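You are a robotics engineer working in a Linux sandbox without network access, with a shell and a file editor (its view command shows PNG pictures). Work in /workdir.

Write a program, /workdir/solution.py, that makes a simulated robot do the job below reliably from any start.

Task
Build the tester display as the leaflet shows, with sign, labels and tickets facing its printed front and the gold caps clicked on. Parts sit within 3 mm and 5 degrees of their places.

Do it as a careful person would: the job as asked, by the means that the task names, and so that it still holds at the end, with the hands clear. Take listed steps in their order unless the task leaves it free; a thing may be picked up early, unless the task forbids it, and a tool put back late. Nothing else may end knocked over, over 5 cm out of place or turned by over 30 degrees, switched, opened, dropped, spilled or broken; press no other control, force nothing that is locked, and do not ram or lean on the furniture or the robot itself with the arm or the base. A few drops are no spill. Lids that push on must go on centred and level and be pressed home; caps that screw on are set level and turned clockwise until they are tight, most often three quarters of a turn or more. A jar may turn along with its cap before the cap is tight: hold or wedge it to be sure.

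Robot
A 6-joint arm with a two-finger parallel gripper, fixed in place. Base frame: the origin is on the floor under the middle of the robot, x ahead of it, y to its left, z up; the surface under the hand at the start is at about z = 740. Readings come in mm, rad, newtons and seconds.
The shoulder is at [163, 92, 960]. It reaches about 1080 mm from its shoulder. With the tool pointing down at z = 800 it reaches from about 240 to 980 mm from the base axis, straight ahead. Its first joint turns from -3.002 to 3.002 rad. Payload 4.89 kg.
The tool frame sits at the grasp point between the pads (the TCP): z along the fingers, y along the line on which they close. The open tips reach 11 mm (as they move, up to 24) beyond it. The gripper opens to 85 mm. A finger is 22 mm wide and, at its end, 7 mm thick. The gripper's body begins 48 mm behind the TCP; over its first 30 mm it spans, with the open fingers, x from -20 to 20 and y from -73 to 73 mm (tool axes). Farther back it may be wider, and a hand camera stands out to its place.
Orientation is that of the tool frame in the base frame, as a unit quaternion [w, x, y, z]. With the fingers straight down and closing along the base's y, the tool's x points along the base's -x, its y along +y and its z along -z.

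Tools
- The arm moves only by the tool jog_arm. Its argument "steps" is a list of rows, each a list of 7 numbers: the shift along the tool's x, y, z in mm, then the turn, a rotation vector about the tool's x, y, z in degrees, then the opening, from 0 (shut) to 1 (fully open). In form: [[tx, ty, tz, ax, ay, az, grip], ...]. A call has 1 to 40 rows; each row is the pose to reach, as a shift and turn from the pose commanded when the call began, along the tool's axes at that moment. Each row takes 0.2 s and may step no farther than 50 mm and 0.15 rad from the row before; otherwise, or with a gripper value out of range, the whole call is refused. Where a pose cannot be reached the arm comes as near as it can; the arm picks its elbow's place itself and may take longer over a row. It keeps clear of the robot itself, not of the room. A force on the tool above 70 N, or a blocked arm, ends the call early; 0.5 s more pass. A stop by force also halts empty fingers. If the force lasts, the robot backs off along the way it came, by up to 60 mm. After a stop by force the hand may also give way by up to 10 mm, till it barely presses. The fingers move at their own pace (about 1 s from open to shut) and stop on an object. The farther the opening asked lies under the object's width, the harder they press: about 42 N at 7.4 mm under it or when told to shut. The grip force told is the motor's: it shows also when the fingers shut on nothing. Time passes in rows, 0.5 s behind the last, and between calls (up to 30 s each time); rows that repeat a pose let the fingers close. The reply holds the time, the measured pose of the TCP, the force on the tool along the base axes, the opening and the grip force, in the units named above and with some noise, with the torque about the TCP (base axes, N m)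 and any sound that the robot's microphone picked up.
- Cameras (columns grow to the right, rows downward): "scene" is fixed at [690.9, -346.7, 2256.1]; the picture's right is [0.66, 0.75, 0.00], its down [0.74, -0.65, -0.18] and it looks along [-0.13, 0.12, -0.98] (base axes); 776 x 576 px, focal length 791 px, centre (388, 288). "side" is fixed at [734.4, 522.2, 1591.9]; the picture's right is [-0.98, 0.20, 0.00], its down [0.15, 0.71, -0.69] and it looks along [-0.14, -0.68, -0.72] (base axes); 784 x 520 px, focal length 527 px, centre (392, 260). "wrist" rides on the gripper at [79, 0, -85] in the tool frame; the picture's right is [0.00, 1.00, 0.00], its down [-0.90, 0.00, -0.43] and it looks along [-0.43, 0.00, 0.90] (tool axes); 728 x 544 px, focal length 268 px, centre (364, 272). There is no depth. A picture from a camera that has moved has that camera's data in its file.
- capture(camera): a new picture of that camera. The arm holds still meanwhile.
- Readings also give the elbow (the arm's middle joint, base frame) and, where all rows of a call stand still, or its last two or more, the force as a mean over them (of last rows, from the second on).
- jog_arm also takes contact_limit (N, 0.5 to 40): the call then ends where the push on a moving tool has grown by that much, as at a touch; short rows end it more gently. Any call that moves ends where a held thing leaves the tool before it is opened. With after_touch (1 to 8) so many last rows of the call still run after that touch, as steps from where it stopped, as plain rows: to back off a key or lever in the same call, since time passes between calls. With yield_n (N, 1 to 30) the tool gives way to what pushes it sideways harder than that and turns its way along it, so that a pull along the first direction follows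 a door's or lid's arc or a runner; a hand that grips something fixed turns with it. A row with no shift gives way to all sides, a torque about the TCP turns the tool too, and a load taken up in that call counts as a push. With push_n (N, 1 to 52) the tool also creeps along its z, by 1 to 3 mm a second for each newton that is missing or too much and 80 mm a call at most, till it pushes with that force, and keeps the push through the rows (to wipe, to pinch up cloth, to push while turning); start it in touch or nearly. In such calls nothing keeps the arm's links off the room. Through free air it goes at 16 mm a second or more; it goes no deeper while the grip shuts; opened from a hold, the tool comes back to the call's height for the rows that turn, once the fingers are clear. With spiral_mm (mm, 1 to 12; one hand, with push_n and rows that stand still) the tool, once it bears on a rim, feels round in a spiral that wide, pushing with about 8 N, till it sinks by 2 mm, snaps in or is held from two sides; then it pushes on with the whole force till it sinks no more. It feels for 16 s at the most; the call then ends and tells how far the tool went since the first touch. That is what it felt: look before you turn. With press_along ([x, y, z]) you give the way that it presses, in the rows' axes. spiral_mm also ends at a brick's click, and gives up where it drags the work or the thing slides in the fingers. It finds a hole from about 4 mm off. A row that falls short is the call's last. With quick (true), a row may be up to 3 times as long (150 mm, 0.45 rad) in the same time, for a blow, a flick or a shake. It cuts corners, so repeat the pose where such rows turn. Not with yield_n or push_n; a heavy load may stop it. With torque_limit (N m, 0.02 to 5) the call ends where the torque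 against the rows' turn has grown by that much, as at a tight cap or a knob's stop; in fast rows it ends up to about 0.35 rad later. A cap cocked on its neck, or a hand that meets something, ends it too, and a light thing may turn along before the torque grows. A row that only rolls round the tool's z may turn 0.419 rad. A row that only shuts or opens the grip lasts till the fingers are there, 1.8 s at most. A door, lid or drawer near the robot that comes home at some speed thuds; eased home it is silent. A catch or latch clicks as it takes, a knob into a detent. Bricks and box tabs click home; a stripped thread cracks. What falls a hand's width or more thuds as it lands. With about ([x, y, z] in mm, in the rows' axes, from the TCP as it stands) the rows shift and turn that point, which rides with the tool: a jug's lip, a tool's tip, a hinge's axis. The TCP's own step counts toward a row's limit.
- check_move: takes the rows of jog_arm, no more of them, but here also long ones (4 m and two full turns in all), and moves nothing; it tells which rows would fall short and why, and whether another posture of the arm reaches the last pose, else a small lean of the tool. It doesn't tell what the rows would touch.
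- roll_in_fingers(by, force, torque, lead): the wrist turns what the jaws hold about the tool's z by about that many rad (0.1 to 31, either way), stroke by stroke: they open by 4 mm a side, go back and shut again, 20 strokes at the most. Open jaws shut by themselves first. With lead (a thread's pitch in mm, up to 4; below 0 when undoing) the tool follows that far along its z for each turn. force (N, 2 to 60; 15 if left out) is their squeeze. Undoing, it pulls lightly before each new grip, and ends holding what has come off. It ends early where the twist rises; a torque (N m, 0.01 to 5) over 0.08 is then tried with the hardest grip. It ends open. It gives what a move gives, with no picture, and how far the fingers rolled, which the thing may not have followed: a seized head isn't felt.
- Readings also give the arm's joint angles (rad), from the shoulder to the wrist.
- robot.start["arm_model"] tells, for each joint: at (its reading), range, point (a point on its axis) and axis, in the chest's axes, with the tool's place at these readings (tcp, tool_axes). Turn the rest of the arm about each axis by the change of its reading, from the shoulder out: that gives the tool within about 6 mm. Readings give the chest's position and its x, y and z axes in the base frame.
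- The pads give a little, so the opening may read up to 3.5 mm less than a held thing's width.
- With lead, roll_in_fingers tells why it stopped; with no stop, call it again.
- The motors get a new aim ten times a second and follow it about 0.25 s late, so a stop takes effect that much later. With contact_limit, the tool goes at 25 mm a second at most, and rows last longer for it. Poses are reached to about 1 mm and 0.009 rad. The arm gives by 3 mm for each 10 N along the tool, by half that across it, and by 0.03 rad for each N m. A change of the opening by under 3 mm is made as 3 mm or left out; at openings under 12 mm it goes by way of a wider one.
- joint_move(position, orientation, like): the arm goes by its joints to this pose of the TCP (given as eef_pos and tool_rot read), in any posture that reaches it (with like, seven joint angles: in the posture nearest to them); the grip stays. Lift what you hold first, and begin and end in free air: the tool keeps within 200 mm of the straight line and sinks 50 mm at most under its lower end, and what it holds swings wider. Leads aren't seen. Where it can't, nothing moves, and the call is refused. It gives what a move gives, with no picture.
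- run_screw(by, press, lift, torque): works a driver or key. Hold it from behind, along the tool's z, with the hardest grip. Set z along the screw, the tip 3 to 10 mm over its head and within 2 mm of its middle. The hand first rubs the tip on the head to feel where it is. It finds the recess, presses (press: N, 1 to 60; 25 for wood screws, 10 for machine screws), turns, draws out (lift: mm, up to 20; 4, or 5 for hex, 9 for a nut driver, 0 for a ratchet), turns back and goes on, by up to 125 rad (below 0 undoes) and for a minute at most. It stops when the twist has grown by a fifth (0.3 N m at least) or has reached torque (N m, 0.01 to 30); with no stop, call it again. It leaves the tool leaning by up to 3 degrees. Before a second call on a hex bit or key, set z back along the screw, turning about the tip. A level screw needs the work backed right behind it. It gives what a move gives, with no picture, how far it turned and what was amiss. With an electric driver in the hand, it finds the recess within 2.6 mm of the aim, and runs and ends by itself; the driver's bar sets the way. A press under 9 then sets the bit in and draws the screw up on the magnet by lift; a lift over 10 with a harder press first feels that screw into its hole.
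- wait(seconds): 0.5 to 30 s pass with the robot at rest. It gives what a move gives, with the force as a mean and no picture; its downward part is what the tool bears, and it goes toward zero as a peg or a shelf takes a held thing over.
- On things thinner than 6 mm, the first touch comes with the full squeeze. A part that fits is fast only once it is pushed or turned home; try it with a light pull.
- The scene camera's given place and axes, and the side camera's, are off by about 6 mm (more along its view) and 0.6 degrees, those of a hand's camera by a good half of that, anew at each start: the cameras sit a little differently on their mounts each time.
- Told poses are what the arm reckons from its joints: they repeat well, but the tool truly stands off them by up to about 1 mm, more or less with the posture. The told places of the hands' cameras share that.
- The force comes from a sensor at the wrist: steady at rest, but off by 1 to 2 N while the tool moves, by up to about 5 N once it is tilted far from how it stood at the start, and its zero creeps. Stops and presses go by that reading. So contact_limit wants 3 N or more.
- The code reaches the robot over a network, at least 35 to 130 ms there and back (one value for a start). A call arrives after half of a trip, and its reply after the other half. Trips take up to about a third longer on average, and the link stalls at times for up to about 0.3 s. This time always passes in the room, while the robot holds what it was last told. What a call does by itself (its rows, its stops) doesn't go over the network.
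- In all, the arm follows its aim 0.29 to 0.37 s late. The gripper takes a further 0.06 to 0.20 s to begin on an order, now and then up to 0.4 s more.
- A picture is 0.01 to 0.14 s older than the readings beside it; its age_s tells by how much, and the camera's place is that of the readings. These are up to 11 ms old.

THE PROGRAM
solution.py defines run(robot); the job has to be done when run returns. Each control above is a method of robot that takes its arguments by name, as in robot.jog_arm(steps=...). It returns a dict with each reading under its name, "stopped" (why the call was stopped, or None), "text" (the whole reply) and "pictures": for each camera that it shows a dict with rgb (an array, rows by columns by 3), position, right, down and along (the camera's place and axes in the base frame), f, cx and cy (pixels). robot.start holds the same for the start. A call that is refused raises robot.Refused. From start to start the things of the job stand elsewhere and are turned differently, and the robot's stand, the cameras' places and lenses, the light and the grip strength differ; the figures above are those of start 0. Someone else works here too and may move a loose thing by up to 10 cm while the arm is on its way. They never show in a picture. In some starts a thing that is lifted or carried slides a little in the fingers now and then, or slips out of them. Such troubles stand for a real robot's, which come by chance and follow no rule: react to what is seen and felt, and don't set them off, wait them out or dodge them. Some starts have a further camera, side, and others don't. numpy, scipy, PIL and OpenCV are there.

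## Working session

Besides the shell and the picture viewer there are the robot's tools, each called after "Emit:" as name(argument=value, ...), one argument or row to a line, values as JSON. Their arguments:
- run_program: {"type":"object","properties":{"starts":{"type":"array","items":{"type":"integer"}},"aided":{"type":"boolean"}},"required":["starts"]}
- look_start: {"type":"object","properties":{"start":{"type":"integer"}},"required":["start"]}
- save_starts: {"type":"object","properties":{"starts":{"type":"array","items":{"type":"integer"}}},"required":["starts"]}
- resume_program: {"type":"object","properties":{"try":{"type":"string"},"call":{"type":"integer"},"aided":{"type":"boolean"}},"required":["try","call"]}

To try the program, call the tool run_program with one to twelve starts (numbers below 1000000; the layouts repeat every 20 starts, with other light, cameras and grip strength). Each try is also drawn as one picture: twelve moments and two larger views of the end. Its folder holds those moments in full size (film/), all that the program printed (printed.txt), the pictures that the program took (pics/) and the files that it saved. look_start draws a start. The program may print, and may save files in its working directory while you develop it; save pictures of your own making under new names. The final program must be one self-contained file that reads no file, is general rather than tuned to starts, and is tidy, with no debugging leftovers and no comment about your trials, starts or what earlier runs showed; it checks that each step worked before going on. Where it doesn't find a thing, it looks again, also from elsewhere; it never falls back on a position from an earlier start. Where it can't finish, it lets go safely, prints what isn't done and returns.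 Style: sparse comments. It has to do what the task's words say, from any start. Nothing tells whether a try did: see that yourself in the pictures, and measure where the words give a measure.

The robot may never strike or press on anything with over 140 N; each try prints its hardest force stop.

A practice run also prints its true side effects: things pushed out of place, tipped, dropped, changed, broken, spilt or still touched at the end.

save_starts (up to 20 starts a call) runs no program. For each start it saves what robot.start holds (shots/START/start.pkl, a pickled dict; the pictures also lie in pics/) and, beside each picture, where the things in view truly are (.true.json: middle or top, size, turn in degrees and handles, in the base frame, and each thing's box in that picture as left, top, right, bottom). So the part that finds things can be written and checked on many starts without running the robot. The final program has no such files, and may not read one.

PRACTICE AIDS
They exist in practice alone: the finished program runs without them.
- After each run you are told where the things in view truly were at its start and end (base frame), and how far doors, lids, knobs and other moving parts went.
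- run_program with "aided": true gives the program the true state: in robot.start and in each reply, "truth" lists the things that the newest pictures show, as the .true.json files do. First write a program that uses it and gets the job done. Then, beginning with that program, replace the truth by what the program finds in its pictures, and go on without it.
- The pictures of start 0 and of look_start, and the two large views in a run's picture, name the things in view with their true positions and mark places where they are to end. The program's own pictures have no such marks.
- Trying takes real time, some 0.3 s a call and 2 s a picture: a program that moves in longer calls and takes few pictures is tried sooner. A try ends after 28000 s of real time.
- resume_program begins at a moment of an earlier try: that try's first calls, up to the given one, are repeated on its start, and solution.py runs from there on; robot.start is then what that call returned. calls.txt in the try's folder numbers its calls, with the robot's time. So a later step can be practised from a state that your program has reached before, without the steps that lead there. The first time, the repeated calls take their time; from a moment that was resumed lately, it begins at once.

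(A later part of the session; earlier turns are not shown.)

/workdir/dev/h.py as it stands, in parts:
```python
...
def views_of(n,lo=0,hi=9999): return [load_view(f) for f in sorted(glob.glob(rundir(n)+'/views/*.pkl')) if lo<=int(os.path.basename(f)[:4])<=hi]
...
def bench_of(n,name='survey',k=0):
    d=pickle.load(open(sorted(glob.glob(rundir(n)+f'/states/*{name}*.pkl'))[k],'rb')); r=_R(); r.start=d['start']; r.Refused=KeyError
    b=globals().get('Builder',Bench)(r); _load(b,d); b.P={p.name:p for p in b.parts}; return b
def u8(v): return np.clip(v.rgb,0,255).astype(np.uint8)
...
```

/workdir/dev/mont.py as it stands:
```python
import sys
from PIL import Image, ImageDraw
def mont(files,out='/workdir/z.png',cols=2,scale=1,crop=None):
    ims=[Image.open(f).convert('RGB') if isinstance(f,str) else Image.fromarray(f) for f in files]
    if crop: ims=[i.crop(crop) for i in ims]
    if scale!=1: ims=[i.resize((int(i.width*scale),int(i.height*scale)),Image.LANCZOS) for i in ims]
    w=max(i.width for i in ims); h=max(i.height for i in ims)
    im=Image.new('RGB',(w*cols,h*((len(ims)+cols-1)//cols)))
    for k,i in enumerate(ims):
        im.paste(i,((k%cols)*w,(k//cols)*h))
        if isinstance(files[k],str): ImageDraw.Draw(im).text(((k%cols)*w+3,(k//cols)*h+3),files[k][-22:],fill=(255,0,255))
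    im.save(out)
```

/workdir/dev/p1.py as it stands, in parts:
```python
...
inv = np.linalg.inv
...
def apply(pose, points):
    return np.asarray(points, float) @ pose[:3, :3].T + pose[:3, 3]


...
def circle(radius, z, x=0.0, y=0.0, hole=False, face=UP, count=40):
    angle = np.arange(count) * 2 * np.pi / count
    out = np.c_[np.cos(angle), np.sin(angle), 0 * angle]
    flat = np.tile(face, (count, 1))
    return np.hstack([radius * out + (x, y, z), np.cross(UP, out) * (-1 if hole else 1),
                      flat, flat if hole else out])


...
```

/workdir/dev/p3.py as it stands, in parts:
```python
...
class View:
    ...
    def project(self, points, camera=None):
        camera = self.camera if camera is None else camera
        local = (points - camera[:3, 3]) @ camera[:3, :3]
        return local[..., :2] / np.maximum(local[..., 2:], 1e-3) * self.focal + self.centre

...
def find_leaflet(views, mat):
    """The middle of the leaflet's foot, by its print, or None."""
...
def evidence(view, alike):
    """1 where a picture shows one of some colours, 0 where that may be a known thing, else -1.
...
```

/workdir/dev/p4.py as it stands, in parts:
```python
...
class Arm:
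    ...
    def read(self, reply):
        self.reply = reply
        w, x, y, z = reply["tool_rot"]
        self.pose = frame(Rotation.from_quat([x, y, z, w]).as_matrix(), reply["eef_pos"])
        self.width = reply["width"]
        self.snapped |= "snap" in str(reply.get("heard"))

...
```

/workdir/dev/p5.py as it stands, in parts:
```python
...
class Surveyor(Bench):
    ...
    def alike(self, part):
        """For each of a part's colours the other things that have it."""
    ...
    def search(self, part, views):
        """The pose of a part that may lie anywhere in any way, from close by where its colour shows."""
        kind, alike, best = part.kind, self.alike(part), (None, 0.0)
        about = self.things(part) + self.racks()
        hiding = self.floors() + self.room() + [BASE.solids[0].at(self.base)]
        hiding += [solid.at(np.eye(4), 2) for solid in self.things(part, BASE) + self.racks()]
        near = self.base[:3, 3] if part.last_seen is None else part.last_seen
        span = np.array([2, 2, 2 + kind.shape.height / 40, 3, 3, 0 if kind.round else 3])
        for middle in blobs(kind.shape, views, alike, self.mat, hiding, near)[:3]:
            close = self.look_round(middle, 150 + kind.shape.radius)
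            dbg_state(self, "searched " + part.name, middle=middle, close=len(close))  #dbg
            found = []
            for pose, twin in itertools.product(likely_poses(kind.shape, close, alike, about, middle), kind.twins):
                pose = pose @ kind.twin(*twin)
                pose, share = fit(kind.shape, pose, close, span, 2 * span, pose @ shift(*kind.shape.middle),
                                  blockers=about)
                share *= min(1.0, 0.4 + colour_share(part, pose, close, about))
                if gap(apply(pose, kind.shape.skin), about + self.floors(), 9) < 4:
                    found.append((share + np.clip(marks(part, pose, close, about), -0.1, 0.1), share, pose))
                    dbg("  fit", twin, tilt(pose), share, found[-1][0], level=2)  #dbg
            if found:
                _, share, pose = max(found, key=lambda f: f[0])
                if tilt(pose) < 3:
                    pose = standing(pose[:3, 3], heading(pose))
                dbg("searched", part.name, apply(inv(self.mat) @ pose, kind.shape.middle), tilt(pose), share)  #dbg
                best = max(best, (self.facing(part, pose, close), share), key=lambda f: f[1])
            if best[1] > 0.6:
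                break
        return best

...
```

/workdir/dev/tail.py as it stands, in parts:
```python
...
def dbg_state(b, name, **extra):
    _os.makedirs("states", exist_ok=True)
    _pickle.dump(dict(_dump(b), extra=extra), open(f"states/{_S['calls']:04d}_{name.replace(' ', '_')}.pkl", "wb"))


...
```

```bash
cd /workdir && sed -n 1,300p dev/p6.py
```

```text
# ---------------------------------------------------------------- building

SEARCH = [(0.0, 0.0)] + [(r * np.cos(a), r * np.sin(a)) for r, n in ((0.8, 6), (1.6, 10), (2.5, 12))
                         for a in np.arange(n) * 2 * np.pi / n]
STEEPEST = 62.0
UNSEEN = "isn't to be seen in its place"


@dataclass
class Grasp:
    tool: np.ndarray    # the tool in the part's frame
    width: float
    cost: float = 0.0

    def rise(self, part, pose):
        """The way out that takes the finger tips over the part."""
        tips = apply(pose @ self.tool, tip_reach(self.width) * UP)
        return min(80.0, apply(pose, part.kind.shape.skin)[:, 2].max() - tips[2] + 14)


@dataclass
class Goal:
    pose: np.ndarray
    depth: float = 0.0
    cost: float = 0.0
    spin: float = None  # for a part's own place: how it is turned there


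def grasps(part):
    """The ways to hold a part. A fallen one is taken aslant, with the corners of the pads if need be."""
    kind = part.kind
    for lean, (index, (x, height, inset)), (yaw, width) in itertools.product(
            kind.leans, enumerate(kind.grips), kind.widths.items()):
        tool = shift(x, 0, height) @ pointing_down(yaw, lean) @ shift(z=inset - tip_reach(width))
        yield Grasp(tool, width, (lean < 0) / 2 + index / 2)
    for index, (height, widths) in enumerate(kind.pinches if part.fallen else ()):
        for (yaw, width), lean in itertools.product(widths.items(), range(-175, 180, 10)):
            pinch = shift(z=height) @ pointing_down(yaw, lean)
            world = part.pose @ pinch
            if slant(world) <= STEEPEST and abs(world[2, 1]) < 0.6:
                for inset in (8, 5, 2.5, 1.2):
                    tool = pinch @ shift(np.sign(world[2, 0]) * (11 - inset), 0, inset - tip_reach(width))
                    if gap(apply(tool, hand_points(round(width + 4))), kind.shape.bulk, 1) >= 1:
                        yield Grasp(tool, width, index + (8 - inset) / 2)


class Planner(Surveyor):
    """Chooses how to take a part and where to take it."""

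    def target(self, part):
        """Where a part belongs, going by the parts that take it."""
        if not part.hosts:
            return self.base @ part.place
        seats = np.tile(part.place[:3, 3] + part.depth * UP, (len(part.hosts), 1))
        if len(seats) == 2:
            seats[:, 0] = [host.place[0, 3] for host in part.hosts]
        moved = np.array([apply(inv(self.base) @ host.pose @ inv(host.place), seat)
                          for host, seat in zip(part.hosts, seats)])
        across = moved[-1] - moved[0]
        return (self.base @ shift(*(moved - seats).mean(0)) @ part.place
                @ turn(z=np.degrees(np.arctan2(across[1], across[0]))))

    def awkwardness(self, tool, width, margin, rise, solids):
        """How tight it is for the hand to come to this pose and to leave it; inf if it can't."""
        stations = [shift(*h * way_out(tool)) @ tool for h in np.linspace(0, rise, 2 + int(rise / 22))]
        if not all(map(self.arm.reaches, (stations[0], stations[-1]))):
            return np.inf
        floors = self.floors() + [BASE.solids[0].at(self.base)]
        if gap(apply(tool, hand_points(round(width))), floors, 0.3) < 0.3:
            return np.inf
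        room = 9.0
        for station in stations:
            room = self.clearance(station, width + margin, solids, room)
            if room < 1.2:
                return np.inf
        return 30 / room - 30 / 9 + 150 * max(0, self.arm.posture(stations[-1])[0] - 0.95)

    def plan(self, part, goals, held=None):
        """The handiest grasp that is clear both at the part and at one of the goals, with that goal."""
        choice = [held] if held else list(grasps(part))
        solids, known = self.obstacles(part), {}
        tools = np.array([grasp.tool for grasp in choice])
        first, last = part.pose @ tools, np.array([goal.pose @ tools for goal in goals])
        costs = np.degrees(np.arccos(np.clip(-last[..., :3, 1] @ self.base[:3, 0], -1, 1))) / 90
        costs += [grasp.cost for grasp in choice]
        costs += [[goal.cost + norm(untwist(inv(part.pose) @ goal.pose)[3:]) / 200] for goal in goals]
        for ends in [last] if held else [first, last]:
            angles = slant(ends)
            costs += np.where(angles > STEEPEST, np.inf, angles / 16 + (angles / 40) ** 2)
            costs += 6 * ends[..., 2, 1] ** 2

        def tightness(pose, grasp, margin, least):
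            key = (np.rint((pose @ grasp.tool) * 20).astype(int).tobytes(), grasp.width, margin)
            if key not in known:
                known[key] = self.awkwardness(pose @ grasp.tool, grasp.width, margin,
                                              max(least, grasp.rise(part, pose)), solids)
            return known[key]

        best, lowest = None, np.inf
        for i, j in zip(*np.unravel_index(np.argsort(costs, None), costs.shape)):
            goal, grasp, cost = goals[i], choice[j], costs[i, j]
            if cost >= lowest:
                break
            if not held:
                cost += tightness(part.pose, grasp, part.kind.margins[0], 0)
            if cost < lowest:
                short = min(goal.depth / 2, 4) * part.fallen
                cost += tightness(raised(goal.pose, short), grasp, part.kind.margins[1], goal.depth + 18)
            if cost < lowest:
                best, lowest = (grasp, goal), cost
        if best: dbg("plan", part.name, "width", best[0].width, "slants", slant(part.pose @ best[0].tool), slant(best[1].pose @ best[0].tool), "yaw", yaw_and_swing(inv(self.base) @ best[1].pose @ best[0].tool)[0], "goal", best[1].spin, untwist(inv(self.mat) @ best[1].pose).round(), lowest)  #dbg
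        else: dbg("no plan", part.name, len(goals))  #dbg
        return best

    def free_spots(self, part):
        """Places on the mat with room to set a part down, the roomiest first."""
        x, y = grid_of(np.array(MAT_SIZE) / 2 - 45, 20)
        points = apply(self.mat, np.c_[x.ravel(), y.ravel(), np.full(x.size, 10)])
        room = np.min([solid.distance(points) for solid in self.obstacles(part)], axis=0)
        worth = np.minimum(room, 75) - 0.03 * norm(points - part.pose[:3, 3], axis=1) - 0.05 * y.ravel()
        worth[room < norm(part.kind.shape.skin[:, :2], axis=1).max() * (0.3 if part.kind is SHELF else 1) + 6] = -np.inf
        found = []
        while len(found) < 5 and worth.max() > -np.inf:
            found.append(points[worth.argmax()])
            worth[norm(points - found[-1], axis=1) < 50] = -np.inf
        return [standing(point - 10 * UP, heading(self.base)) for point in found]

    def resting_places(self, part):
        """Where a part can wait: in its rack, upright on the mat, or, halfway up from its head, lying."""
        kind, goals = part.kind, []
        if part.home is not None:
            goals += [Goal(part.home @ turn(z=spin), kind.rack[2] - RACK_FLOOR, spin / 90) for spin in (0, 180)]
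        lying = raised(turn(x=-90), kind.shape.skin[:, 1].max()) @ shift(*-kind.shape.middle)
        for (rank, spot), yaw in itertools.product(enumerate(self.free_spots(part)), range(-180, 180, 30)):
            cost = 4 + rank + abs(yaw) / (100 if part.fallen else 15)
            goals.append(Goal(spot @ turn(z=yaw), 0, cost + 20 * (kind in (SIGN, TICKET))))
            if tilt(part.pose) > 115:
                goals.append(Goal(spot @ turn(z=yaw) @ lying, 0, cost + 10))
        solids = self.things(part) + self.racks()
        return [goal for goal in goals if gap(apply(goal.pose, kind.shape.skin), solids, 4) >= 4
                or goal.depth and gap(apply(goal.pose, kind.shape.skin), self.things(part), 1) >= 1]

    def next_move(self, part):
        """A grasp and a goal: the part's own place or, failing that, one from which it is handier to take."""
        found = None
        if not (part.fallen and part.kind.round):
            found = self.plan(part, [Goal(self.target(part) @ turn(z=spin), part.depth, spin=spin)
                                     for spin in part.kind.spins])
        goals = [] if found else self.resting_places(part)
        return self.plan(part, goals) if goals else found

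    def fingertips_on(self, part, point, way=np.zeros(3)):
        """The handiest pose in which the shut finger tips touch a point from above and can go that way."""
        solids, options = self.obstacles(part), []
        for lean, yaw in itertools.product((0, 10, 20, 30), range(-180, 180, 30)):
            tool = frame((self.base @ pointing_down(yaw, lean))[:3, :3])
            tool = shift(*point - apply(tool, (9 * (lean > 0), 0, tip_reach(0)))) @ tool
            cost = max(self.awkwardness(shift(*share * way) @ tool, 0, 0, 25, solids) for share in (0, 0.5, 1))
            options.append((cost + lean / 8 + abs(yaw) / 200, tool))
        cost, tool = min(options, key=lambda option: option[0])
        if cost == np.inf:
            raise Trouble(f"the hand can't get at the {part.name}")
        return tool


class Builder(Planner):
    """Takes the parts one by one, seats them, checks them, and puts right what has gone wrong."""

    def __init__(self, robot):
        super().__init__(robot)
        self.grasp = None
        self.upset = False

    def approach(self, part, choose):
        """Brings the hand over a part and makes sure of where that is. Returns choose's grasp and goal."""
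        arm = self.arm
        for _ in range(4):
            found = choose(part)
            if found is None:
                return None
            grasp, before = found[0], part.pose
            if abs(arm.opening - grasp.width - part.kind.margins[0]) > 3:
                arm.grip(grasp.width + part.kind.margins[0])
            tool = before @ grasp.tool
            over = shift(*grasp.rise(part, before) * way_out(tool)) @ tool
            views = []
            if part.kind in (SIGN, TICKET) and not part.fallen:
                self.travel(self.within_reach(shift(*15 * UP - 60 * self.base[:3, 1]) @ over))
                views.append(self.look())
            self.travel(over)
            views.append(self.look())
            pose, share = self.refit(part, before, views, 5)
            dbg("hover", untwist(inv(before) @ pose), share)  #dbg
            if share < 0.45:
                part.last_seen, part.pose = before[:3, 3], None
                raise Trouble(f"the {part.name} isn't where it was")
            part.pose = self.facing(part, pose, views)
            change = untwist(inv(before) @ part.pose)
            if part.kind in (POT, TESTER): dbg("facing", change[5])  #dbg
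            if norm(change[:3]) < 4 and norm(change[3:]) < 7:
                self.mind_neighbours(part, views)
                return found
        raise Trouble(f"the {part.name} doesn't stand still")

    def mind_neighbours(self, part, views):
        for other in self.standing_about(part):
            if not other.done and other.kind is not CUP and norm((other.pose - part.pose)[:2, 3]) < 170:
                share = colour_share(other, other.pose, views, self.things(other) + self.racks())
                dbg("neighbour", other.name, share, level=1 + (share > 0.4))  #dbg
                if share < 0.1 and not other.doubted:
                    other.doubted = True
                    raise Trouble(f"the {other.name} isn't where it was")

    def close_on(self, part, grasp):
        arm, tool = self.arm, part.pose @ grasp.tool
        out, rise = way_out(tool), grasp.rise(part, part.pose)
        over, short = shift(*rise * out) @ tool, 0.0
        arm.settle(shift(*(rise - 8) * out) @ tool)
        if arm.advance(-(rise - 8) * out, 6):
            short = (arm.pose - tool)[:3, 3] @ out + 0.5
            dbg("touched", short, arm.reply["force"])  #dbg
            if short > 3:
                arm.glide(over)
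                raise Trouble(f"the fingers met something at the {part.name}")
        arm.settle(shift(*short * out) @ tool)
        error = untwist(inv(arm.pose) @ tool) * (1, 0, 1, 0, 1, 0)
        arm.grip(grasp.width - part.kind.squeeze)
        dbg("gripped", arm.width, arm.reply["force"], untwist(inv(tool) @ arm.pose))  #dbg
        if not -4.5 < arm.width - grasp.width < 2.5:
            arm.grip(grasp.width + part.kind.margins[0])
            arm.glide(over)
            raise Trouble(f"the fingers missed the {part.name}")
        self.held, self.hold, self.grasp = part, twist(error) @ inv(grasp.tool), grasp

    def lift(self):
        arm, low = self.arm, self.arm.aim
        try:
            arm.glide(shift(*36 * way_out(low)) @ low, 10)
        except Trouble:
            if arm.holds():
                arm.advance((low - arm.aim)[:3, 3], 3)
                self.let_go(self.held.pose)
            raise

    def let_go(self, pose):
        arm, part = self.arm, self.held
        part.pose, self.held = pose, None
        arm.grip(max(arm.width, self.grasp.width) + part.kind.margins[1])
        out = way_out(arm.aim)
        rise = self.grasp.rise(part, pose) + max(0.0, (arm.pose - arm.aim)[:3, 3] @ out)
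        arm.glide(shift(*rise * out) @ arm.aim, 10)

    def feel_hold(self, view):
        """Updates how the part sits in the fingers. Tells by how much it has slid."""
        part, before = self.held, view.tool @ self.hold
        pads = view.tool @ shift(z=tip_reach(self.arm.width) - 10)
        shape, swing = part.kind.shape, 0.4 if slant(view.tool) < 25 or part.kind is SIGN else 2.0
        pose, share = fit(shape, before, [view], np.zeros(6), (0.6, 0.4, 0.6, 0.4, swing, 0.4), pads)
        slid, better = fit(shape, before, [view], (6, 0, 14, 0, 8, 0), (9, 0.4, 9, 0.4, 9, 0.4), pads)
        dbg("in hand", untwist(inv(pads) @ pose @ inv(before) @ pads), share, "wide", untwist(inv(pads) @ slid @ inv(before) @ pads), better, self.arm.width)  #dbg
        if share < 0.58 and better > share + 0.18:
            pose, share = slid, better
            dbg("SLID")  #dbg
        if share < 0.35:
            raise Trouble(f"the {part.name} isn't in the fingers as it should be")
        self.hold, part.pose = inv(view.tool) @ pose, pose
        change = untwist(inv(before) @ pose)
        return max(norm(change[:3]), norm(change[3:5]))

    def seen_in_place(self, part, views, span=0.0):
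        tipping = {POST: 2.6, SUPPORT: 2.0}.get(part.kind, 0)
        loose = [0.3 + span] * 2 + [0.5 + span] + [0.5 + tipping] * 2 + [0 if part.kind.round else 1]
        hiding = self.held.solids() if self.held else []
        sunk = 0 if part.kind in (SIGN, CAP, SHELF) else part.depth + 0.5
        return fit(part.kind.shape, part.pose, views, (span, span, span, tipping, tipping, 0), loose,
                   blockers=self.things(part) + hiding, floor=part.pose[2, 3] + sunk if sunk else -np.inf)

    def line_up(self, part, spin, doubt):
        """Holds the part over its place and looks at both. Returns the place."""
        aside = shift(y=-60, z=12) if part.kind is SIGN else shift()
        for _ in range(3):
            self.travel(raised(self.target(part) @ aside @ turn(z=spin) @ inv(self.hold), part.depth + 18))
            view = self.look()
            slid = self.feel_hold(view)
            if part.kind.round:
                angle = untwist(inv(part.pose) @ self.facing(part, part.pose, [view]))[5]
                if part.kind in (POT, TESTER): dbg("in hand facing", angle)  #dbg
                self.hold = self.hold @ turn(z=angle * (abs(angle) < 20))
            self.follow_base([view])
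            for host in part.hosts:
                pose, share = self.seen_in_place(host, [view], 1.0 * (host.kind is SHELF))
                dbg("host", host.name, untwist(inv(self.base @ host.place) @ pose), share, level=1 + (not doubt))  #dbg
                host.pose = pose if share > 0.5 and (doubt or host.kind is SHELF) else self.base @ host.place
            target = self.target(part) @ turn(z=spin)
            if slid < 3:
                return target
            if not self.plan(part, [Goal(target, part.depth)], Grasp(inv(self.hold), self.grasp.width)):
                break
        raise Trouble(f"the {part.name} has slid in the fingers")
```

```bash
cd /workdir && sed -n 300,600p dev/p6.py; cat dev/tail.py
```

```text
    def height_over(self, target):
        return (self.arm.pose @ self.hold)[2, 3] - target[2, 3]

    def seat(self, target, depth, offsets):
        """Lowers the held part into a hole, trying beside it where it meets the rim."""
        arm = self.arm
        rim = raised(target @ inv(self.hold), depth + 3)
        arm.glide(raised(rim, max(0.0, (arm.aim - rim)[2, 3])))
        if arm.advance((rim - arm.aim)[:3, 3], 4):
            offsets = ()
        for dx, dy in offsets:
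            arm.settle(raised(target @ shift(dx, dy) @ inv(self.hold), depth + 3))
            arm.advance(-(depth + 10) * UP, 4)
            short = self.height_over(target)
            dbg("descent", (dx, dy), short, arm.reply["force"], arm.reply.get("heard"))  #dbg
            if 1.2 < short < depth - 2.5 and self.held.kind is not CAP:
                arm.advance(-(short + 6) * UP, 10, 3)
                short = self.height_over(target)
                dbg("push", short, arm.reply["force"])  #dbg
            if short < min(depth - 3.5, 6):
                return True
            arm.glide(raised(arm.aim, max(2.0, depth + 3 - short)), 10)
        arm.glide(raised(arm.aim, 15), 10)
        return False

    def seat_sign(self, sign, target):
        """Dips one tab into its groove, leans that post aside a little, and swings the other tab in."""
        arm = self.arm

        def tipped(x, z, angle):
            return target @ shift(x, 0, sign.depth + z) @ turn(y=-angle) @ inv(self.hold)

        arm.glide(tipped(0, 30, 0))
        arm.settle(tipped(2.3, 26, 6))
        arm.jog([arm.aim] * 3)
        free = np.array(arm.reply["moment"])
        for pose in (tipped(2.3, 1.7, 6), tipped(-2.5, 1.7, 6), tipped(-1.9, -9, 0), tipped(0, -14, 0)):
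            stopped = arm.jog(between(arm.aim, pose, 4, 1), contact_limit=4)
            torque = (arm.reply["moment"] - free) @ target[:3, 1]
            dbg("sign entry", bool(stopped), self.height_over(target), arm.reply["force"], torque)  #dbg
            if stopped or abs(torque) > 0.16:
                break
        else:
            arm.advance((raised(self.base @ sign.place @ inv(self.hold), -9) - arm.aim)[:3, 3], 7)
            dbg("sign down", self.height_over(target), arm.reply["force"])  #dbg
            if self.height_over(target) < 8:
                return True
        arm.glide(raised(arm.aim, sign.depth + 30 - self.height_over(target)), 10)
        return False

    def install(self, part, spin):
        """Puts the held part in its place."""
        self.arm.snapped = False
        for attempt, offsets in enumerate((SEARCH[:7], SEARCH[:17], SEARCH)):
            target = self.line_up(part, spin, attempt > 0)
            dbg_state(self, "inspected " + part.name)  #dbg
            if self.seat_sign(part, target) if part.kind is SIGN else self.seat(target, part.depth, offsets):
                break
        else:
            raise Trouble(f"the {part.name} doesn't go in")
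        if part.kind is CAP and not self.arm.snapped:
            self.arm.advance(-14 * UP, 24, 2)
            dbg("click", self.arm.reply.get("heard"), self.arm.reply["force"])  #dbg
        part.done, part.clicked = True, self.arm.snapped
        self.let_go(target @ turn(z=-spin))

    def set_down(self, goal):
        """Puts the held part in its rack or on the mat. Tells whether it did."""
        arm = self.arm
        self.travel(raised(goal.pose @ inv(self.hold), goal.depth + 20))
        with contextlib.suppress(Trouble):
            self.feel_hold(self.look())
        if goal.depth:
            if not self.seat(goal.pose, goal.depth, SEARCH[:17]):
                return False
        else:
            arm.glide(raised(goal.pose @ inv(self.hold), 20))
            arm.advance(-60 * UP, 3)
        dbg("set down", self.height_over(goal.pose))  #dbg
        self.let_go(goal.pose)
        return True

    def put_away(self):
        """Sets down what the fingers hold, wherever that can be done."""
        goals = self.resting_places(self.held)
        while goals and (found := self.plan(self.held, goals, Grasp(inv(self.hold), self.grasp.width))):
            if self.set_down(found[1]):
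                return
            goals = [goal for goal in goals if not goal.depth]
        self.arm.advance(-300 * UP, 3, 8)
        self.let_go(self.arm.pose @ self.hold)

    def drag(self, part):
        """Draws a part that the fingers can't get round into the open, under their shut tips."""
        arm, shape = self.arm, part.kind.shape
        middle, skin = apply(part.pose, shape.middle), apply(part.pose, shape.skin)
        solids = self.obstacles(part, *[BASE] * int(skin[:, 2].min() > self.base[2, 3] - 3))
        solids += [block(2000, 200, -99, 99, 0, -MAT_SIZE[1] / 2 - 100).at(self.mat)]
        ways = [45 * turn(z=angle)[:3, 0] for angle in range(0, 360, 20)]
        way = max(ways, key=lambda w: sum(gap(skin + share * w, solids, 22) for share in (0.2, 0.6, 1)))
        heights = np.arange(shape.radius, 0, -0.5)
        inside = shape.distance(apply(inv(part.pose), middle + heights[:, None] * UP)) < 0
        tool = self.fingertips_on(part, middle + heights[inside.argmax()] * UP, way)
        dbg("drag", way)  #dbg
        arm.grip(0)
        self.travel(raised(tool, 22))
        arm.advance(-26 * UP, 3)
        arm.jog([shift(*way * i / 12) @ arm.aim for i in range(1, 13)], push_n=4,
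                press_along=list(-arm.aim[2, :3]))
        arm.glide(raised(arm.aim, 35), 10)
        part.last_seen, part.pose = middle + way, None

    def move(self, part):
        """Takes a part to its place, or a step nearer to that."""
        found = self.approach(part, self.next_move)
        if found is None:
            self.drag(part)
            self.upset = True
            return
        grasp, goal = found
        self.close_on(part, grasp)
        self.lift()
        if goal.spin is not None:
            self.install(part, goal.spin)
        elif not self.set_down(goal):
            self.put_away()

    def press_cap(self, cap):
        """Presses a cap home from above with the shut finger tips."""
        arm = self.arm
        on_top = self.fingertips_on(cap, apply(cap.pose, CAP.shape.height * UP))
        self.travel(raised(on_top, 22))
        arm.grip(0)
        arm.snapped = False
        for force in (32, 50):
            if not arm.snapped:
                arm.settle(raised(on_top, 6))
                arm.advance(-12 * UP, 4, 3)
                arm.jog([arm.aim] * 10, push_n=force, press_along=list(-arm.aim[2, :3]))
                dbg("top press", arm.reply.get("heard"), arm.reply["force"], untwist(inv(on_top) @ arm.pose))  #dbg
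                arm.glide(raised(on_top, 22), 10)
        cap.clicked = arm.snapped

    def straighten(self, sign):
        """Takes hold of the seated sign and brings it, and the posts with it, back to the middle."""
        place = self.base @ sign.place
        found = self.approach(sign, lambda part: self.plan(part, [Goal(place)]))
        if found:
            self.close_on(sign, found[0])
            try:
                self.arm.settle(raised(place, (sign.pose - place)[2, 3]) @ inv(self.hold))
            finally:
                self.let_go(place)
            for part in self.parts:
                if part.done and part.kind in (POST, CAP):
                    part.pose = self.base @ part.place

    def fault(self, part, views):
        """What the views show to be wrong with a seated part, or None."""
        pose, share = self.seen_in_place(part, views, 1.5)
        if share < 0.45:
            dbg("UNSEEN", part.name, share)  #dbg
            return UNSEEN
        part.pose = self.facing(part, pose, views)
        off = inv(self.base @ part.place) @ part.pose
        dbg("SEEN", part.name, untwist(off), share, len(views))  #dbg
        if part.kind is CAP and not part.clicked:
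            return "hasn't clicked"
        if norm(apply(off, part.kind.shape.middle) - part.kind.shape.middle) > 2.4 or tilt(off) > 3.5:
            return "isn't quite in its place"
        if part.kind.spins is not ANY_WAY and min(abs(wrap(heading(off) - s)) for s in part.kind.spins) > 3:
            return "doesn't face the front"
        return None

    def examine(self, part):
        """A seated part's fault, going by a glance or, if that leaves a doubt, by views from three sides."""
        if self.fault(part, [self.look()]) is None:
            return None
        if part.kind is CAP and not part.clicked:
            return "hasn't clicked"
        middle = apply(part.pose, part.kind.shape.middle)
        views = self.look_from([(middle, 130 + part.kind.shape.radius, yaw, 35) for yaw in (-45, 0, 45)])
        self.follow_base(views)
        return self.fault(part, views)

    def mend(self, part, fault):
        sign = next(other for other in self.parts if other.kind is SIGN)
        if part.kind is CAP and not part.clicked:
            self.press_cap(part)
        elif part.kind in (POST, SIGN, CAP) and sign.done and fault is not UNSEEN:
            self.straighten(sign)
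        elif not any(other.done and part in other.hosts for other in self.parts) and not part.clicked:
            part.done = False
            if fault is UNSEEN:
                part.last_seen, part.pose = part.pose[:3, 3], None
                self.upset = True

    def free_hand(self):
        arm = self.arm
        if self.held and arm.holds():
            return self.put_away()
        if self.held:
            part, self.held = self.held, None
            part.last_seen, part.pose = (arm.pose @ self.hold)[:3, 3], None
        clear = raised(arm.aim, 45)
        if arm.reaches(clear):
            arm.advance(45 * way_out(arm.aim), 10, 15)

    def see_to(self, part):
        """Works at a part until it sits in its place and looks right, as far as that can be done."""
        mended = 0
        for _ in range(14):
            try:
                if self.upset or part.pose is None:
                    self.free_hand()
                    self.arm.grip(FULL_OPENING)
                    self.survey_again()
                    self.upset = False
                self.arm.jog([self.arm.aim])  #dbg
                dbg_state(self, "before " + part.name)  #dbg
                if part.pose is None:
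                    raise Trouble(f"the {part.name} isn't to be found")
                if not part.done:
                    self.move(part)
                    continue
                part.flaw = self.examine(part)
                if part.flaw is None or mended == 2:
                    return
                print(f"The {part.name} {part.flaw}.")
                mended += 1
                self.mend(part, part.flaw)
            except Trouble as trouble:
                dbg("TROUBLE", trouble)  #dbg
                print(f"At the {part.name}: {str(trouble)[:70]}.")
                self.upset = True
        raise Trouble(f"the {part.name} can't be put in its place")

    def front_views(self):
        stations = [(-110, 20, 60, 230, -30, 35), (0, 71, 170, 260, 0, 35), (0, -20, 40, 230, 0, 40),
                    (110, 20, 60, 230, 30, 35), (0, 0, 60, 330, 0, 15)]
        views = self.look_from([(apply(self.base, s[:3]), *s[3:]) for s in stations])
        self.follow_base(views)
        return views

    def build(self):
        if "resume" in _S: _load(self, _S["resume"])  #dbg
        for attempts_left in (2, 1, 0):
            if self.surveyed: break  #dbg
            try:
                self.survey()
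                break
            except Trouble:
                if not attempts_left:
                    raise
        for part in self.parts:
            if part.done: continue  #dbg
            self.see_to(part)
        self.arm.grip(FULL_OPENING)
        for _ in range(2):
            views = self.front_views()
            doubtful = [part for part in self.parts if self.fault(part, views)]
            for part in doubtful:
                self.see_to(part)
            if not doubtful:
                break

    def finish(self):
        """Lets go safely, takes the hand clear, and tells what isn't done."""
        if self.base is not None:
            with contextlib.suppress(Trouble):
                self.free_hand()
            with contextlib.suppress(Trouble):
                self.arm.grip(FULL_OPENING)
                clear = self.vantage(self.base[:3, 3], 420, 0, 20)
                if clear is not None:
                    self.travel(clear)
        wanting = [f"the {part.name} {part.flaw if part.done else 'is not in its place'}"
                   for part in self.parts if part.flaw or not part.done]
        print("Not done: " + "; ".join(wanting) + "." if wanting else "The display is built.")


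def run(robot):
    builder = Builder(robot)
    _S["builder"] = builder  #dbg
    try:
        builder.build()
    except Trouble as trouble:
        print(f"Stopped: {trouble}.")
    finally:
        builder.finish()


# ---- debugging trailer
import os as _os, pickle as _pickle, time as _time, traceback as _tb
np.set_printoptions(precision=2, suppress=True, linewidth=220)
_S = {"calls": 0, "time": 0.0, "views": [], "file": None}


def _fmt(a):
    if isinstance(a, (float, np.floating)):
        return f"{a:.2f}"
    if isinstance(a, (list, tuple)):
        return "[" + " ".join(_fmt(x) for x in a) + "]"
    return str(a)


def dbg(*a, level=1):
    if _S["file"] is None:
        _S["file"] = open("dbg.txt", "a")
    _S["file"].write(f"{level} #{_S['calls']} t={_S['time']:.0f} c={_time.process_time():.0f} " + " ".join(_fmt(x) for x in a) + "\n")
    _S["file"].flush()


def dbg_view(view):
    _os.makedirs("views", exist_ok=True)
    d = dict(view.__dict__)
    d["rgb"] = np.clip(view.rgb, 0, 255).astype(np.uint8)
    d["blockers"] = [(s.half, s.round, s.pose) for s in view.blockers]
    _pickle.dump(d, open(f"views/{_S['calls']:04d}.pkl", "wb"))


_PF = ("pose", "home", "last_seen", "doubted", "done", "clicked", "flaw")


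def _dump(b):
    return dict(leaflet=b.leaflet, mat=b.mat, base=b.base, error=b.error, surveyed=b.surveyed, upset=b.upset,
                balance=b.balance, mounts=b.mounts, held=b.held and b.held.name, hold=b.hold,
                grasp=b.grasp and (b.grasp.tool, b.grasp.width),
                parts={p.name: {k: getattr(p, k) for k in _PF} for p in b.parts}, aim=b.arm.aim, opening=b.arm.opening,
                start={k: v for k, v in _S["start"].items() if k != "pictures"}, calls=_S["calls"])


def _load(b, d):
    b.mat, b.base, b.error, b.balance, b.mounts, b.hold = (d[k] for k in ("mat", "base", "error", "balance", "mounts", "hold"))
    b.surveyed, b.upset = d.get("surveyed", True), d.get("upset", False)
    b.leaflet = d.get("leaflet")
    b.grasp = d.get("grasp") and Grasp(*d["grasp"])
    racks = [p[:3, 3] for h, r, p in d.get("racks", [])]
    for p in b.parts:
        v = d["parts"][p.name]
            p.__dict__.update(v)
        else:
            p.pose, p.done = v
            p.clicked = p.done and p.kind is CAP
            old = [q for h, r, q in d["racks"] if p.kind.rack and np.allclose(2 * h, p.kind.rack)]
            if old:
                q = old[[o.name for o in b.parts if o.kind is p.kind].index(p.name)]
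                p.home = standing((*q[:2, 3], b.mat[2, 3] + RACK_FLOOR), heading(q))
        if p.name == d["held"]:
            b.held = p
    b.arm.aim, b.arm.opening, b.extra = d["aim"], d["opening"], d.get("extra")


def dbg_state(b, name, **extra):
    _os.makedirs("states", exist_ok=True)
    _pickle.dump(dict(_dump(b), extra=extra), open(f"states/{_S['calls']:04d}_{name.replace(' ', '_')}.pkl", "wb"))


class _Spy:
    def __init__(self, robot):
        self._r, self.start, self.Refused = robot, robot.start, robot.Refused

    def __getattr__(self, name):
        def call(**k):
            _S["calls"] += 1
            r = getattr(self._r, name)(**k)
            if "time" in r:
                _S["time"] = r["time"]
            if r.get("truth"):
                _S["truth"] = r["truth"]
                if name == "capture":
                    _os.makedirs("truth", exist_ok=True)
                    _pickle.dump(r["truth"], open(f"truth/{_S['calls']:04d}.pkl", "wb"))
            if name != "capture":
                open("texts.txt", "a").write(f"#{_S['calls']} {r['text']}\n")
            return r
        return call


_run = run


def run(robot):
    spy = _Spy(robot)
    _S["start"] = dict(robot.start)
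    if RESUME:
        d = _pickle.load(open(RESUME, "rb"))
        _S["calls"], _S["resume"] = d["calls"], d
        _S["start"] = spy.start = {**d["start"], **robot.start}
    try:
        _run(spy)
    except Exception:
        dbg(_tb.format_exc())
        print(_tb.format_exc()[-600:])
```

```bash
cd /workdir && cat dev/h.py dev/search_t.py dev/log.sh dev/exp.sh dev/leaf_t.py; ls runs; ls dev
```

```text
"""offline harness: exec(open('dev/h.py').read())"""
import sys,glob,pickle,os,json,time
sys.path.insert(0,'/workdir/dev')
from mont import mont
exec(''.join(open(f).read() for f in sorted(glob.glob('/workdir/dev/p[1-9].py')))+open('/workdir/dev/tail.py').read())
LEVEL=1
def dbg(*a,level=1):
    if level<=LEVEL: print(' '.join(_fmt(x) for x in a))
def dbg_view(v): pass
def dbg_state(*a,**k): pass
def rundir(n):
    n,_,s=str(n).partition('/'); return glob.glob(f'/workdir/runs/{int(n):03d}_'+(f'start{s}' if s else '*'))[0]
def load_view(f):
    d=pickle.load(open(f,'rb')); v=View.__new__(View); v.__dict__.update(d); v.rgb=np.float32(v.rgb)
    v.blockers=[Solid(-h,h,r,p) for h,r,p in d['blockers']]; v.n=int(os.path.basename(f)[:4]); return v
def views_of(n,lo=0,hi=9999): return [load_view(f) for f in sorted(glob.glob(rundir(n)+'/views/*.pkl')) if lo<=int(os.path.basename(f)[:4])<=hi]
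def view_at(n,k): return load_view(rundir(n)+f'/views/{k:04d}.pkl')
class _R: pass
def bench_of(n,name='survey',k=0):
    d=pickle.load(open(sorted(glob.glob(rundir(n)+f'/states/*{name}*.pkl'))[k],'rb')); r=_R(); r.start=d['start']; r.Refused=KeyError
    b=globals().get('Builder',Bench)(r); _load(b,d); b.P={p.name:p for p in b.parts}; return b
def u8(v): return np.clip(v.rgb,0,255).astype(np.uint8)
def overlay(v,shape,pose,size=70,s=3,**h):
    t=Trace(v,shape,pose,1,**h); H,W=v.rgb.shape[:2]
    if size:
        c=np.median(t.pixels,0).astype(int) if len(t.pixels) else np.array([364,272]); c=np.clip(c,size,[W-size,H-size]); o=c-size
        a=u8(v)[o[1]:o[1]+2*size,o[0]:o[0]+2*size]
    else: a=u8(v); o=np.zeros(2)
    a=cv2.resize(a,None,fx=s,fy=s,interpolation=cv2.INTER_CUBIC)
    for p in ((t.pixels-o+.5)*s-.5).round().astype(int): cv2.circle(a,tuple(map(int,p)),0 if size else 1,(255,0,0),-1)
    return a
def truth0(s):
    out={}
    for f in glob.glob(f'/workdir/shots/{s%20}/pics/*.true.json'):
        for t in json.load(open(f))['things']: out[(t['name'],tuple(t['centre']))]=t
    return list(out.values())

TN={POST:'grooved post',SIGN:'header sign',SUPPORT:'shelf support',SHELF:'display shelf'}
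def tname(p): return TN.get(p.kind) or {TESTER:p.colour+' tester',POT:p.colour+' cream pot',TICKET:p.colour+' name ticket'}.get(p.kind)
def compare(b,T):
    out=[]
    for p in b.parts:
        if p.pose is None: out.append(p.name+' MISSING'); continue
        c=[t for t in T if t['name']==tname(p)]
        if not c: continue
        m=apply(p.pose,(0,0,c[0]['size'][2]/2)); t=min(c,key=lambda t:norm(m-t['centre']))
        e=m-t['centre']; y=wrap(heading(p.pose)-t['yaw'],180 if len(p.kind.spins)==2 else 360)
        out.append(f"{p.name} {norm(e[:2]):.1f}/{e[2]:.1f}/{y:.0f}"+('!!' if norm(e)>2 or abs(y)>3 else ''))
    return '; '.join(out)
"""search_t.py run/start name [k] : replay a saved search"""
exec(open('dev/h.py').read())
LEVEL=int(os.environ.get('L',1)); rows=[]
for arg in sys.argv[1:]:
    r,name,k=(arg+':0').split(':')[:3]; k=int(k)
    st=sorted(glob.glob(rundir(r)+f'/states/*searched_{name}*')); n=int(os.path.basename(st[k])[:4])
    b=bench_of(r,'searched_'+name,k); p=b.P[name.replace('_',' ')]; p.pose=None
    V=views_of(r,n-90,n); m=b.extra.get('close',5); close=V[-m:]
    far=[v for v in V if v.camera[2,3]-b.mat[2,3]>385 and v not in close][-7:]
    seen=[]
    def lr(mid,d): seen.append(mid); return close if norm(mid-b.extra['middle'])<90 else []
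    b.look_round=lr
    t=time.time(); pose,sh=b.search(p,far); print('==',arg,f'{time.time()-t:.0f}s share {sh:.2f}')
    if pose is None: continue
    tf=rundir(r)+f'/truth/{n:04d}.pkl'
    if os.path.exists(tf) and tname(p):
        T=[t for t in pickle.load(open(tf,'rb')) if t['name']==tname(p)]
        if T:
            mid=apply(pose,(0,0,p.kind.shape.height/2)); t=min(T,key=lambda t:norm(mid-t['centre'])); print('   err',mid-t['centre'],'tilt',round(tilt(pose)),t['tilt'])
    S=int(p.kind.shape.radius*1.6+12)
    rows.append(np.hstack([cv2.resize(overlay(v,p.kind.shape,pose,S,max(2,150//S)),(300,300)) for v in (close*2)[:5]]))
if rows: cv2.imwrite('/tmp/a.png',np.vstack(rows)[...,::-1])
#!/bin/bash
# log.sh rundir-glob [from-pattern] : compact level-1 log
for d in /workdir/runs/$1*; do echo "== $(basename $d)"; grep -v '^2 ' $d/dbg.txt | sed -n "/${2:-plan}/,\$p" | sed 's/^1 \(#[0-9]*\) t=[0-9]* c=[0-9]*/\1/; s/  */ /g; s/\[ /[/g; s/ \]/]/g; s/-0\. /0 /g; s/ 0\. / 0 /g' | cut -c1-${W:-170}; done
#!/bin/bash
# exp.sh statefile <<< body  : builds a throw-away experiment that starts from a saved state
cd /workdir; dev/build.sh $1 >/dev/null
{ echo "def _run(robot):"; echo "    b = Builder(robot); _load(b, _S['resume']); P = {p.name: p for p in b.parts}; arm = b.arm"; sed 's/^/    /'; } >> solution.py
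python3 -m py_compile solution.py
exec(open('dev/h.py').read())
ims=[]
for r in ['17/%d'%s for s in (9,10,11,13,14,15,16,17,18,21,22,28)]+['18/0','18/7','15/3','15/4','14/12','14/6']:
    st=sorted(glob.glob(rundir(r)+'/states/*before_left_post*')); n=int(os.path.basename(st[0])[:4])
    b=bench_of(r,'before_left_post'); vs=views_of(r,0,n)
    for v in vs: v.camera=v.told@b.error
    p=find_leaflet(vs[:9],b.mat)
    v=max(vs[4:7],key=lambda v:apply(inv(b.mat),v.camera[:3,3])[0]); a=u8(v).copy()
    if p is not None:
        q=v.project(apply(p@turn(x=-28),[(-210,0,0),(210,0,0),(210,0,520),(-210,0,520)])); cv2.polylines(a,[q.astype(np.int32)],True,(255,0,0),2)
    ims.append(cv2.resize(a,(320,240)))
ims+=[ims[0]*0]*2
cv2.imwrite('/tmp/a.png',np.vstack([np.hstack(ims[i:i+5]) for i in range(0,len(ims),5)])[...,::-1])
002_start9
003_start0
004_start0
005_start0
006_start0
007_start0
008_start0
009_start0
009_start4
009_start6
010_start0
011_start0
012_start0
013_start6
014_start1
014_start12
014_start3
014_start6
015_start0
015_start1
015_start2
015_start3
015_start4
015_start5
015_start7
015_start8
016_start7
017_start10
017_start11
017_start13
017_start14
017_start15
017_start16
017_start17
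017_start18
017_start21
017_start22
017_start28
017_start9
018_start0
018_start14
018_start18
018_start21
018_start28
018_start7
__pycache__
ba.py
build.sh
descents.py
dims.py
exp.sh
h.py
labels.py
leaf_t.py
lids.py
log.sh
m2.py
m3.py
m4.py
m5.py
marks_t.py
marks_t2.py
mont.py
old
p1.py
p2.py
p3.py
p4.py
p5.py
p6.py
plans.py
search_t.py
slides.py
t.py
t1.py
t2.py
t3.py
t4.py
t5.py
t6.py
t7.py
tail.py
x0.pkl
x1.py
x2.py
x3.py
x4.py
```

View /workdir/start0/pics/000_scene.png

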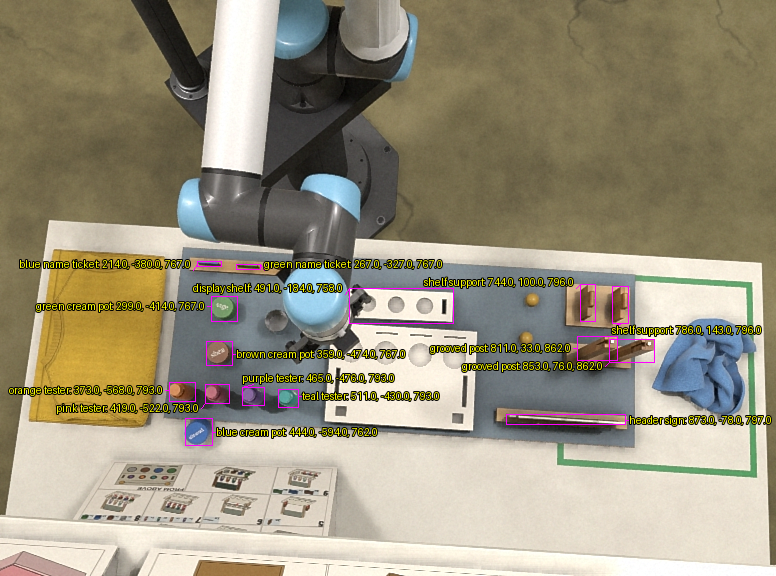

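```bash
cd /workdir && ls runs/018_start14 runs/018_start14/film; cat runs/018_start14/printed.txt | head -20; cat dev/slides.py
```

```text
runs/018_start14:
calls.txt
dbg.txt
film
film.png
pics
printed.txt
solution.py
states
texts.txt
truth
views

runs/018_start14/film:
00_0s.png
01_18s.png
02_81s.png
03_115s.png
04_156s.png
05_203s.png
06_268s.png
07_344s.png
08_425s.png
09_525s.png
10_691s.png
11_843s.png
The display is built.
"""true slides between grip and first in-hand view: slides.py run"""
exec(open('dev/h.py').read())
import re
def poses(d):
    o={}
    for m in re.finditer(r'#(\d+) (?:.*\n)*?eef_pos: (.*)\ntool_rot: (.*)',open(d+'/texts.txt').read()):
        w,x,y,z=eval(m[3]); o[int(m[1])]=frame(Rotation.from_quat([x,y,z,w]).as_matrix(),eval(m[2]))
    return o
for d in sorted(glob.glob(f'/workdir/runs/{int(sys.argv[1]):03d}_*')):
    P=poses(d); L=[l.split() for l in open(d+'/dbg.txt') if l[:2]=='1 ']; out=[]; g=None
    for l in L:
        k=int(l[1][1:])
        if l[4]=='plan': name=' '.join(l[5:7]) if l[6][0]!='[' and l[6]!='width' else l[5]
        if l[4]=='hover': hv=k
        if l[4]=='gripped': g=k
        if l[4:6]==['in','hand'] and l[6]!='facing' and g:
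            part=[p for p in leaflet() if p.name==name][0]; tn=tname(part)
            A=[t for t in pickle.load(open(d+f'/truth/{hv:04d}.pkl','rb')) if t['name']==tn]
            B=[t for t in pickle.load(open(d+f'/truth/{k:04d}.pkl','rb')) if t['name']==tn]
            T=P[max(j for j in P if j<k)]
            if A and B:
                a=min(A,key=lambda t:norm(t['centre']-P[g][:3,3])); b=min(B,key=lambda t:norm(t['centre']-T[:3,3]))
                e=apply(inv(T),b['centre'])-apply(inv(P[g]),a['centre'])
                w=re.search(r'\] (\S+) wide \[(.*?)\] (\S+)',' '.join(l)); ww=np.array(w[2].split(),float)
                if norm(e)>1.9 or b['tilt']>1: out.append(f"  #{k} {name}: true {e.round(1)} tilt {a['tilt']}>{b['tilt']} | wide {ww[[0,2,4]].round(1)} {w[1]}>{w[3]}")
            g=None
    print(os.path.basename(d)); print('\n'.join(out))
```

```bash
cd /workdir && python3 - <<'E'
import re
s=open('dev/p5.py').read()
s=s.replace("""            dbg_state(self, "searched " + part.name, middle=middle, close=len(close))  #dbg
            found = []
""","""            dbg_state(self, "searched " + part.name, middle=middle, close=len(close))  #dbg
            if len(close) < 2:
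                continue
            found = []
""")
open('dev/p5.py','w').write(s)
s=open('dev/search_t.py').read()
s=s.replace("    seen=[]\n","""    if b.leaflet is None:
        v0=views_of(r,0,40)[:9]
        for v in v0: v.camera=v.told@b.error
        b.leaflet=find_leaflet(v0,b.mat)
    seen=[]
""")
open('dev/search_t.py','w').write(s)
E
ls runs/018_start0/states runs/018_start18/states runs/017_start21/states | grep -i search | head -40; python3 dev/search_t.py 18/0:left_post 2>&1 | tail -20
```

```text
0071_searched_left_post.pkl
0098_searched_left_post.pkl
0119_searched_sign.pkl
0146_searched_sign.pkl
0173_searched_sign.pkl
0200_searched_sign.pkl
0227_searched_sign.pkl
0254_searched_sign.pkl
0281_searched_sign.pkl
0308_searched_sign.pkl
0335_searched_sign.pkl
0362_searched_sign.pkl
0389_searched_sign.pkl
0416_searched_sign.pkl
0443_searched_sign.pkl
leaflet 0.46 [325.62 249.34  -9.     0.     0.     2.  ]
blobs [[0.32 [374. 102.  73.]] [0.05 [315.  31.  50.]] [0.03 [-185.  113.   14.]] [0.00 [445. 265.  48.]]]
searched left post [-136.78  200.1     6.57] 93.94 0.87
== 18/0:left_post 16s share 0.87
   err [-0.39 -1.08 -0.74] tilt 94 94
```

```bash
cd /workdir && cat > /tmp/e.py <<'E'
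exec(open('dev/h.py').read())
r='18/0'; b=bench_of(r,'searched_left_post',0); p=b.P['left post']; p.pose=None
v0=views_of(r,0,40)[:9]
for v in v0: v.camera=v.told@b.error
b.leaflet=find_leaflet(v0,b.mat)
n=71; V=views_of(r,n-90,n); close=V[-5:]
far=[v for v in V if v.camera[2,3]-b.mat[2,3]>385 and v not in close][-7:]
print([v.n for v in far], p.last_seen is not None and apply(inv(b.mat),p.last_seen))
al=b.alike(p); ims=[]
for v in far:
    e=evidence(v,al); a=u8(v).copy(); a[e>0.5]=(255,0,0); a[(e==0)]=(0,255,0)
    for q,c in (((374,102,73),(255,255,0)),((-137,200,6),(0,255,255))):
        px=v.project(apply(b.mat,[q]))[0]; cv2.circle(a,tuple(px.astype(int)),8,c,1)
    ims.append(cv2.resize(a,(546,408)))
ims+=[ims[0]*0]*2
cv2.imwrite('/tmp/a.png',np.vstack([np.hstack(ims[i:i+3]) for i in (0,3,6)])[...,::-1])
E
python3 /tmp/e.py
```

```text
leaflet 0.46 [325.62 249.34  -9.     0.     0.     2.  ]
[5, 7, 9, 49, 51, 53, 55] [-128.    126.96   74.07]
```

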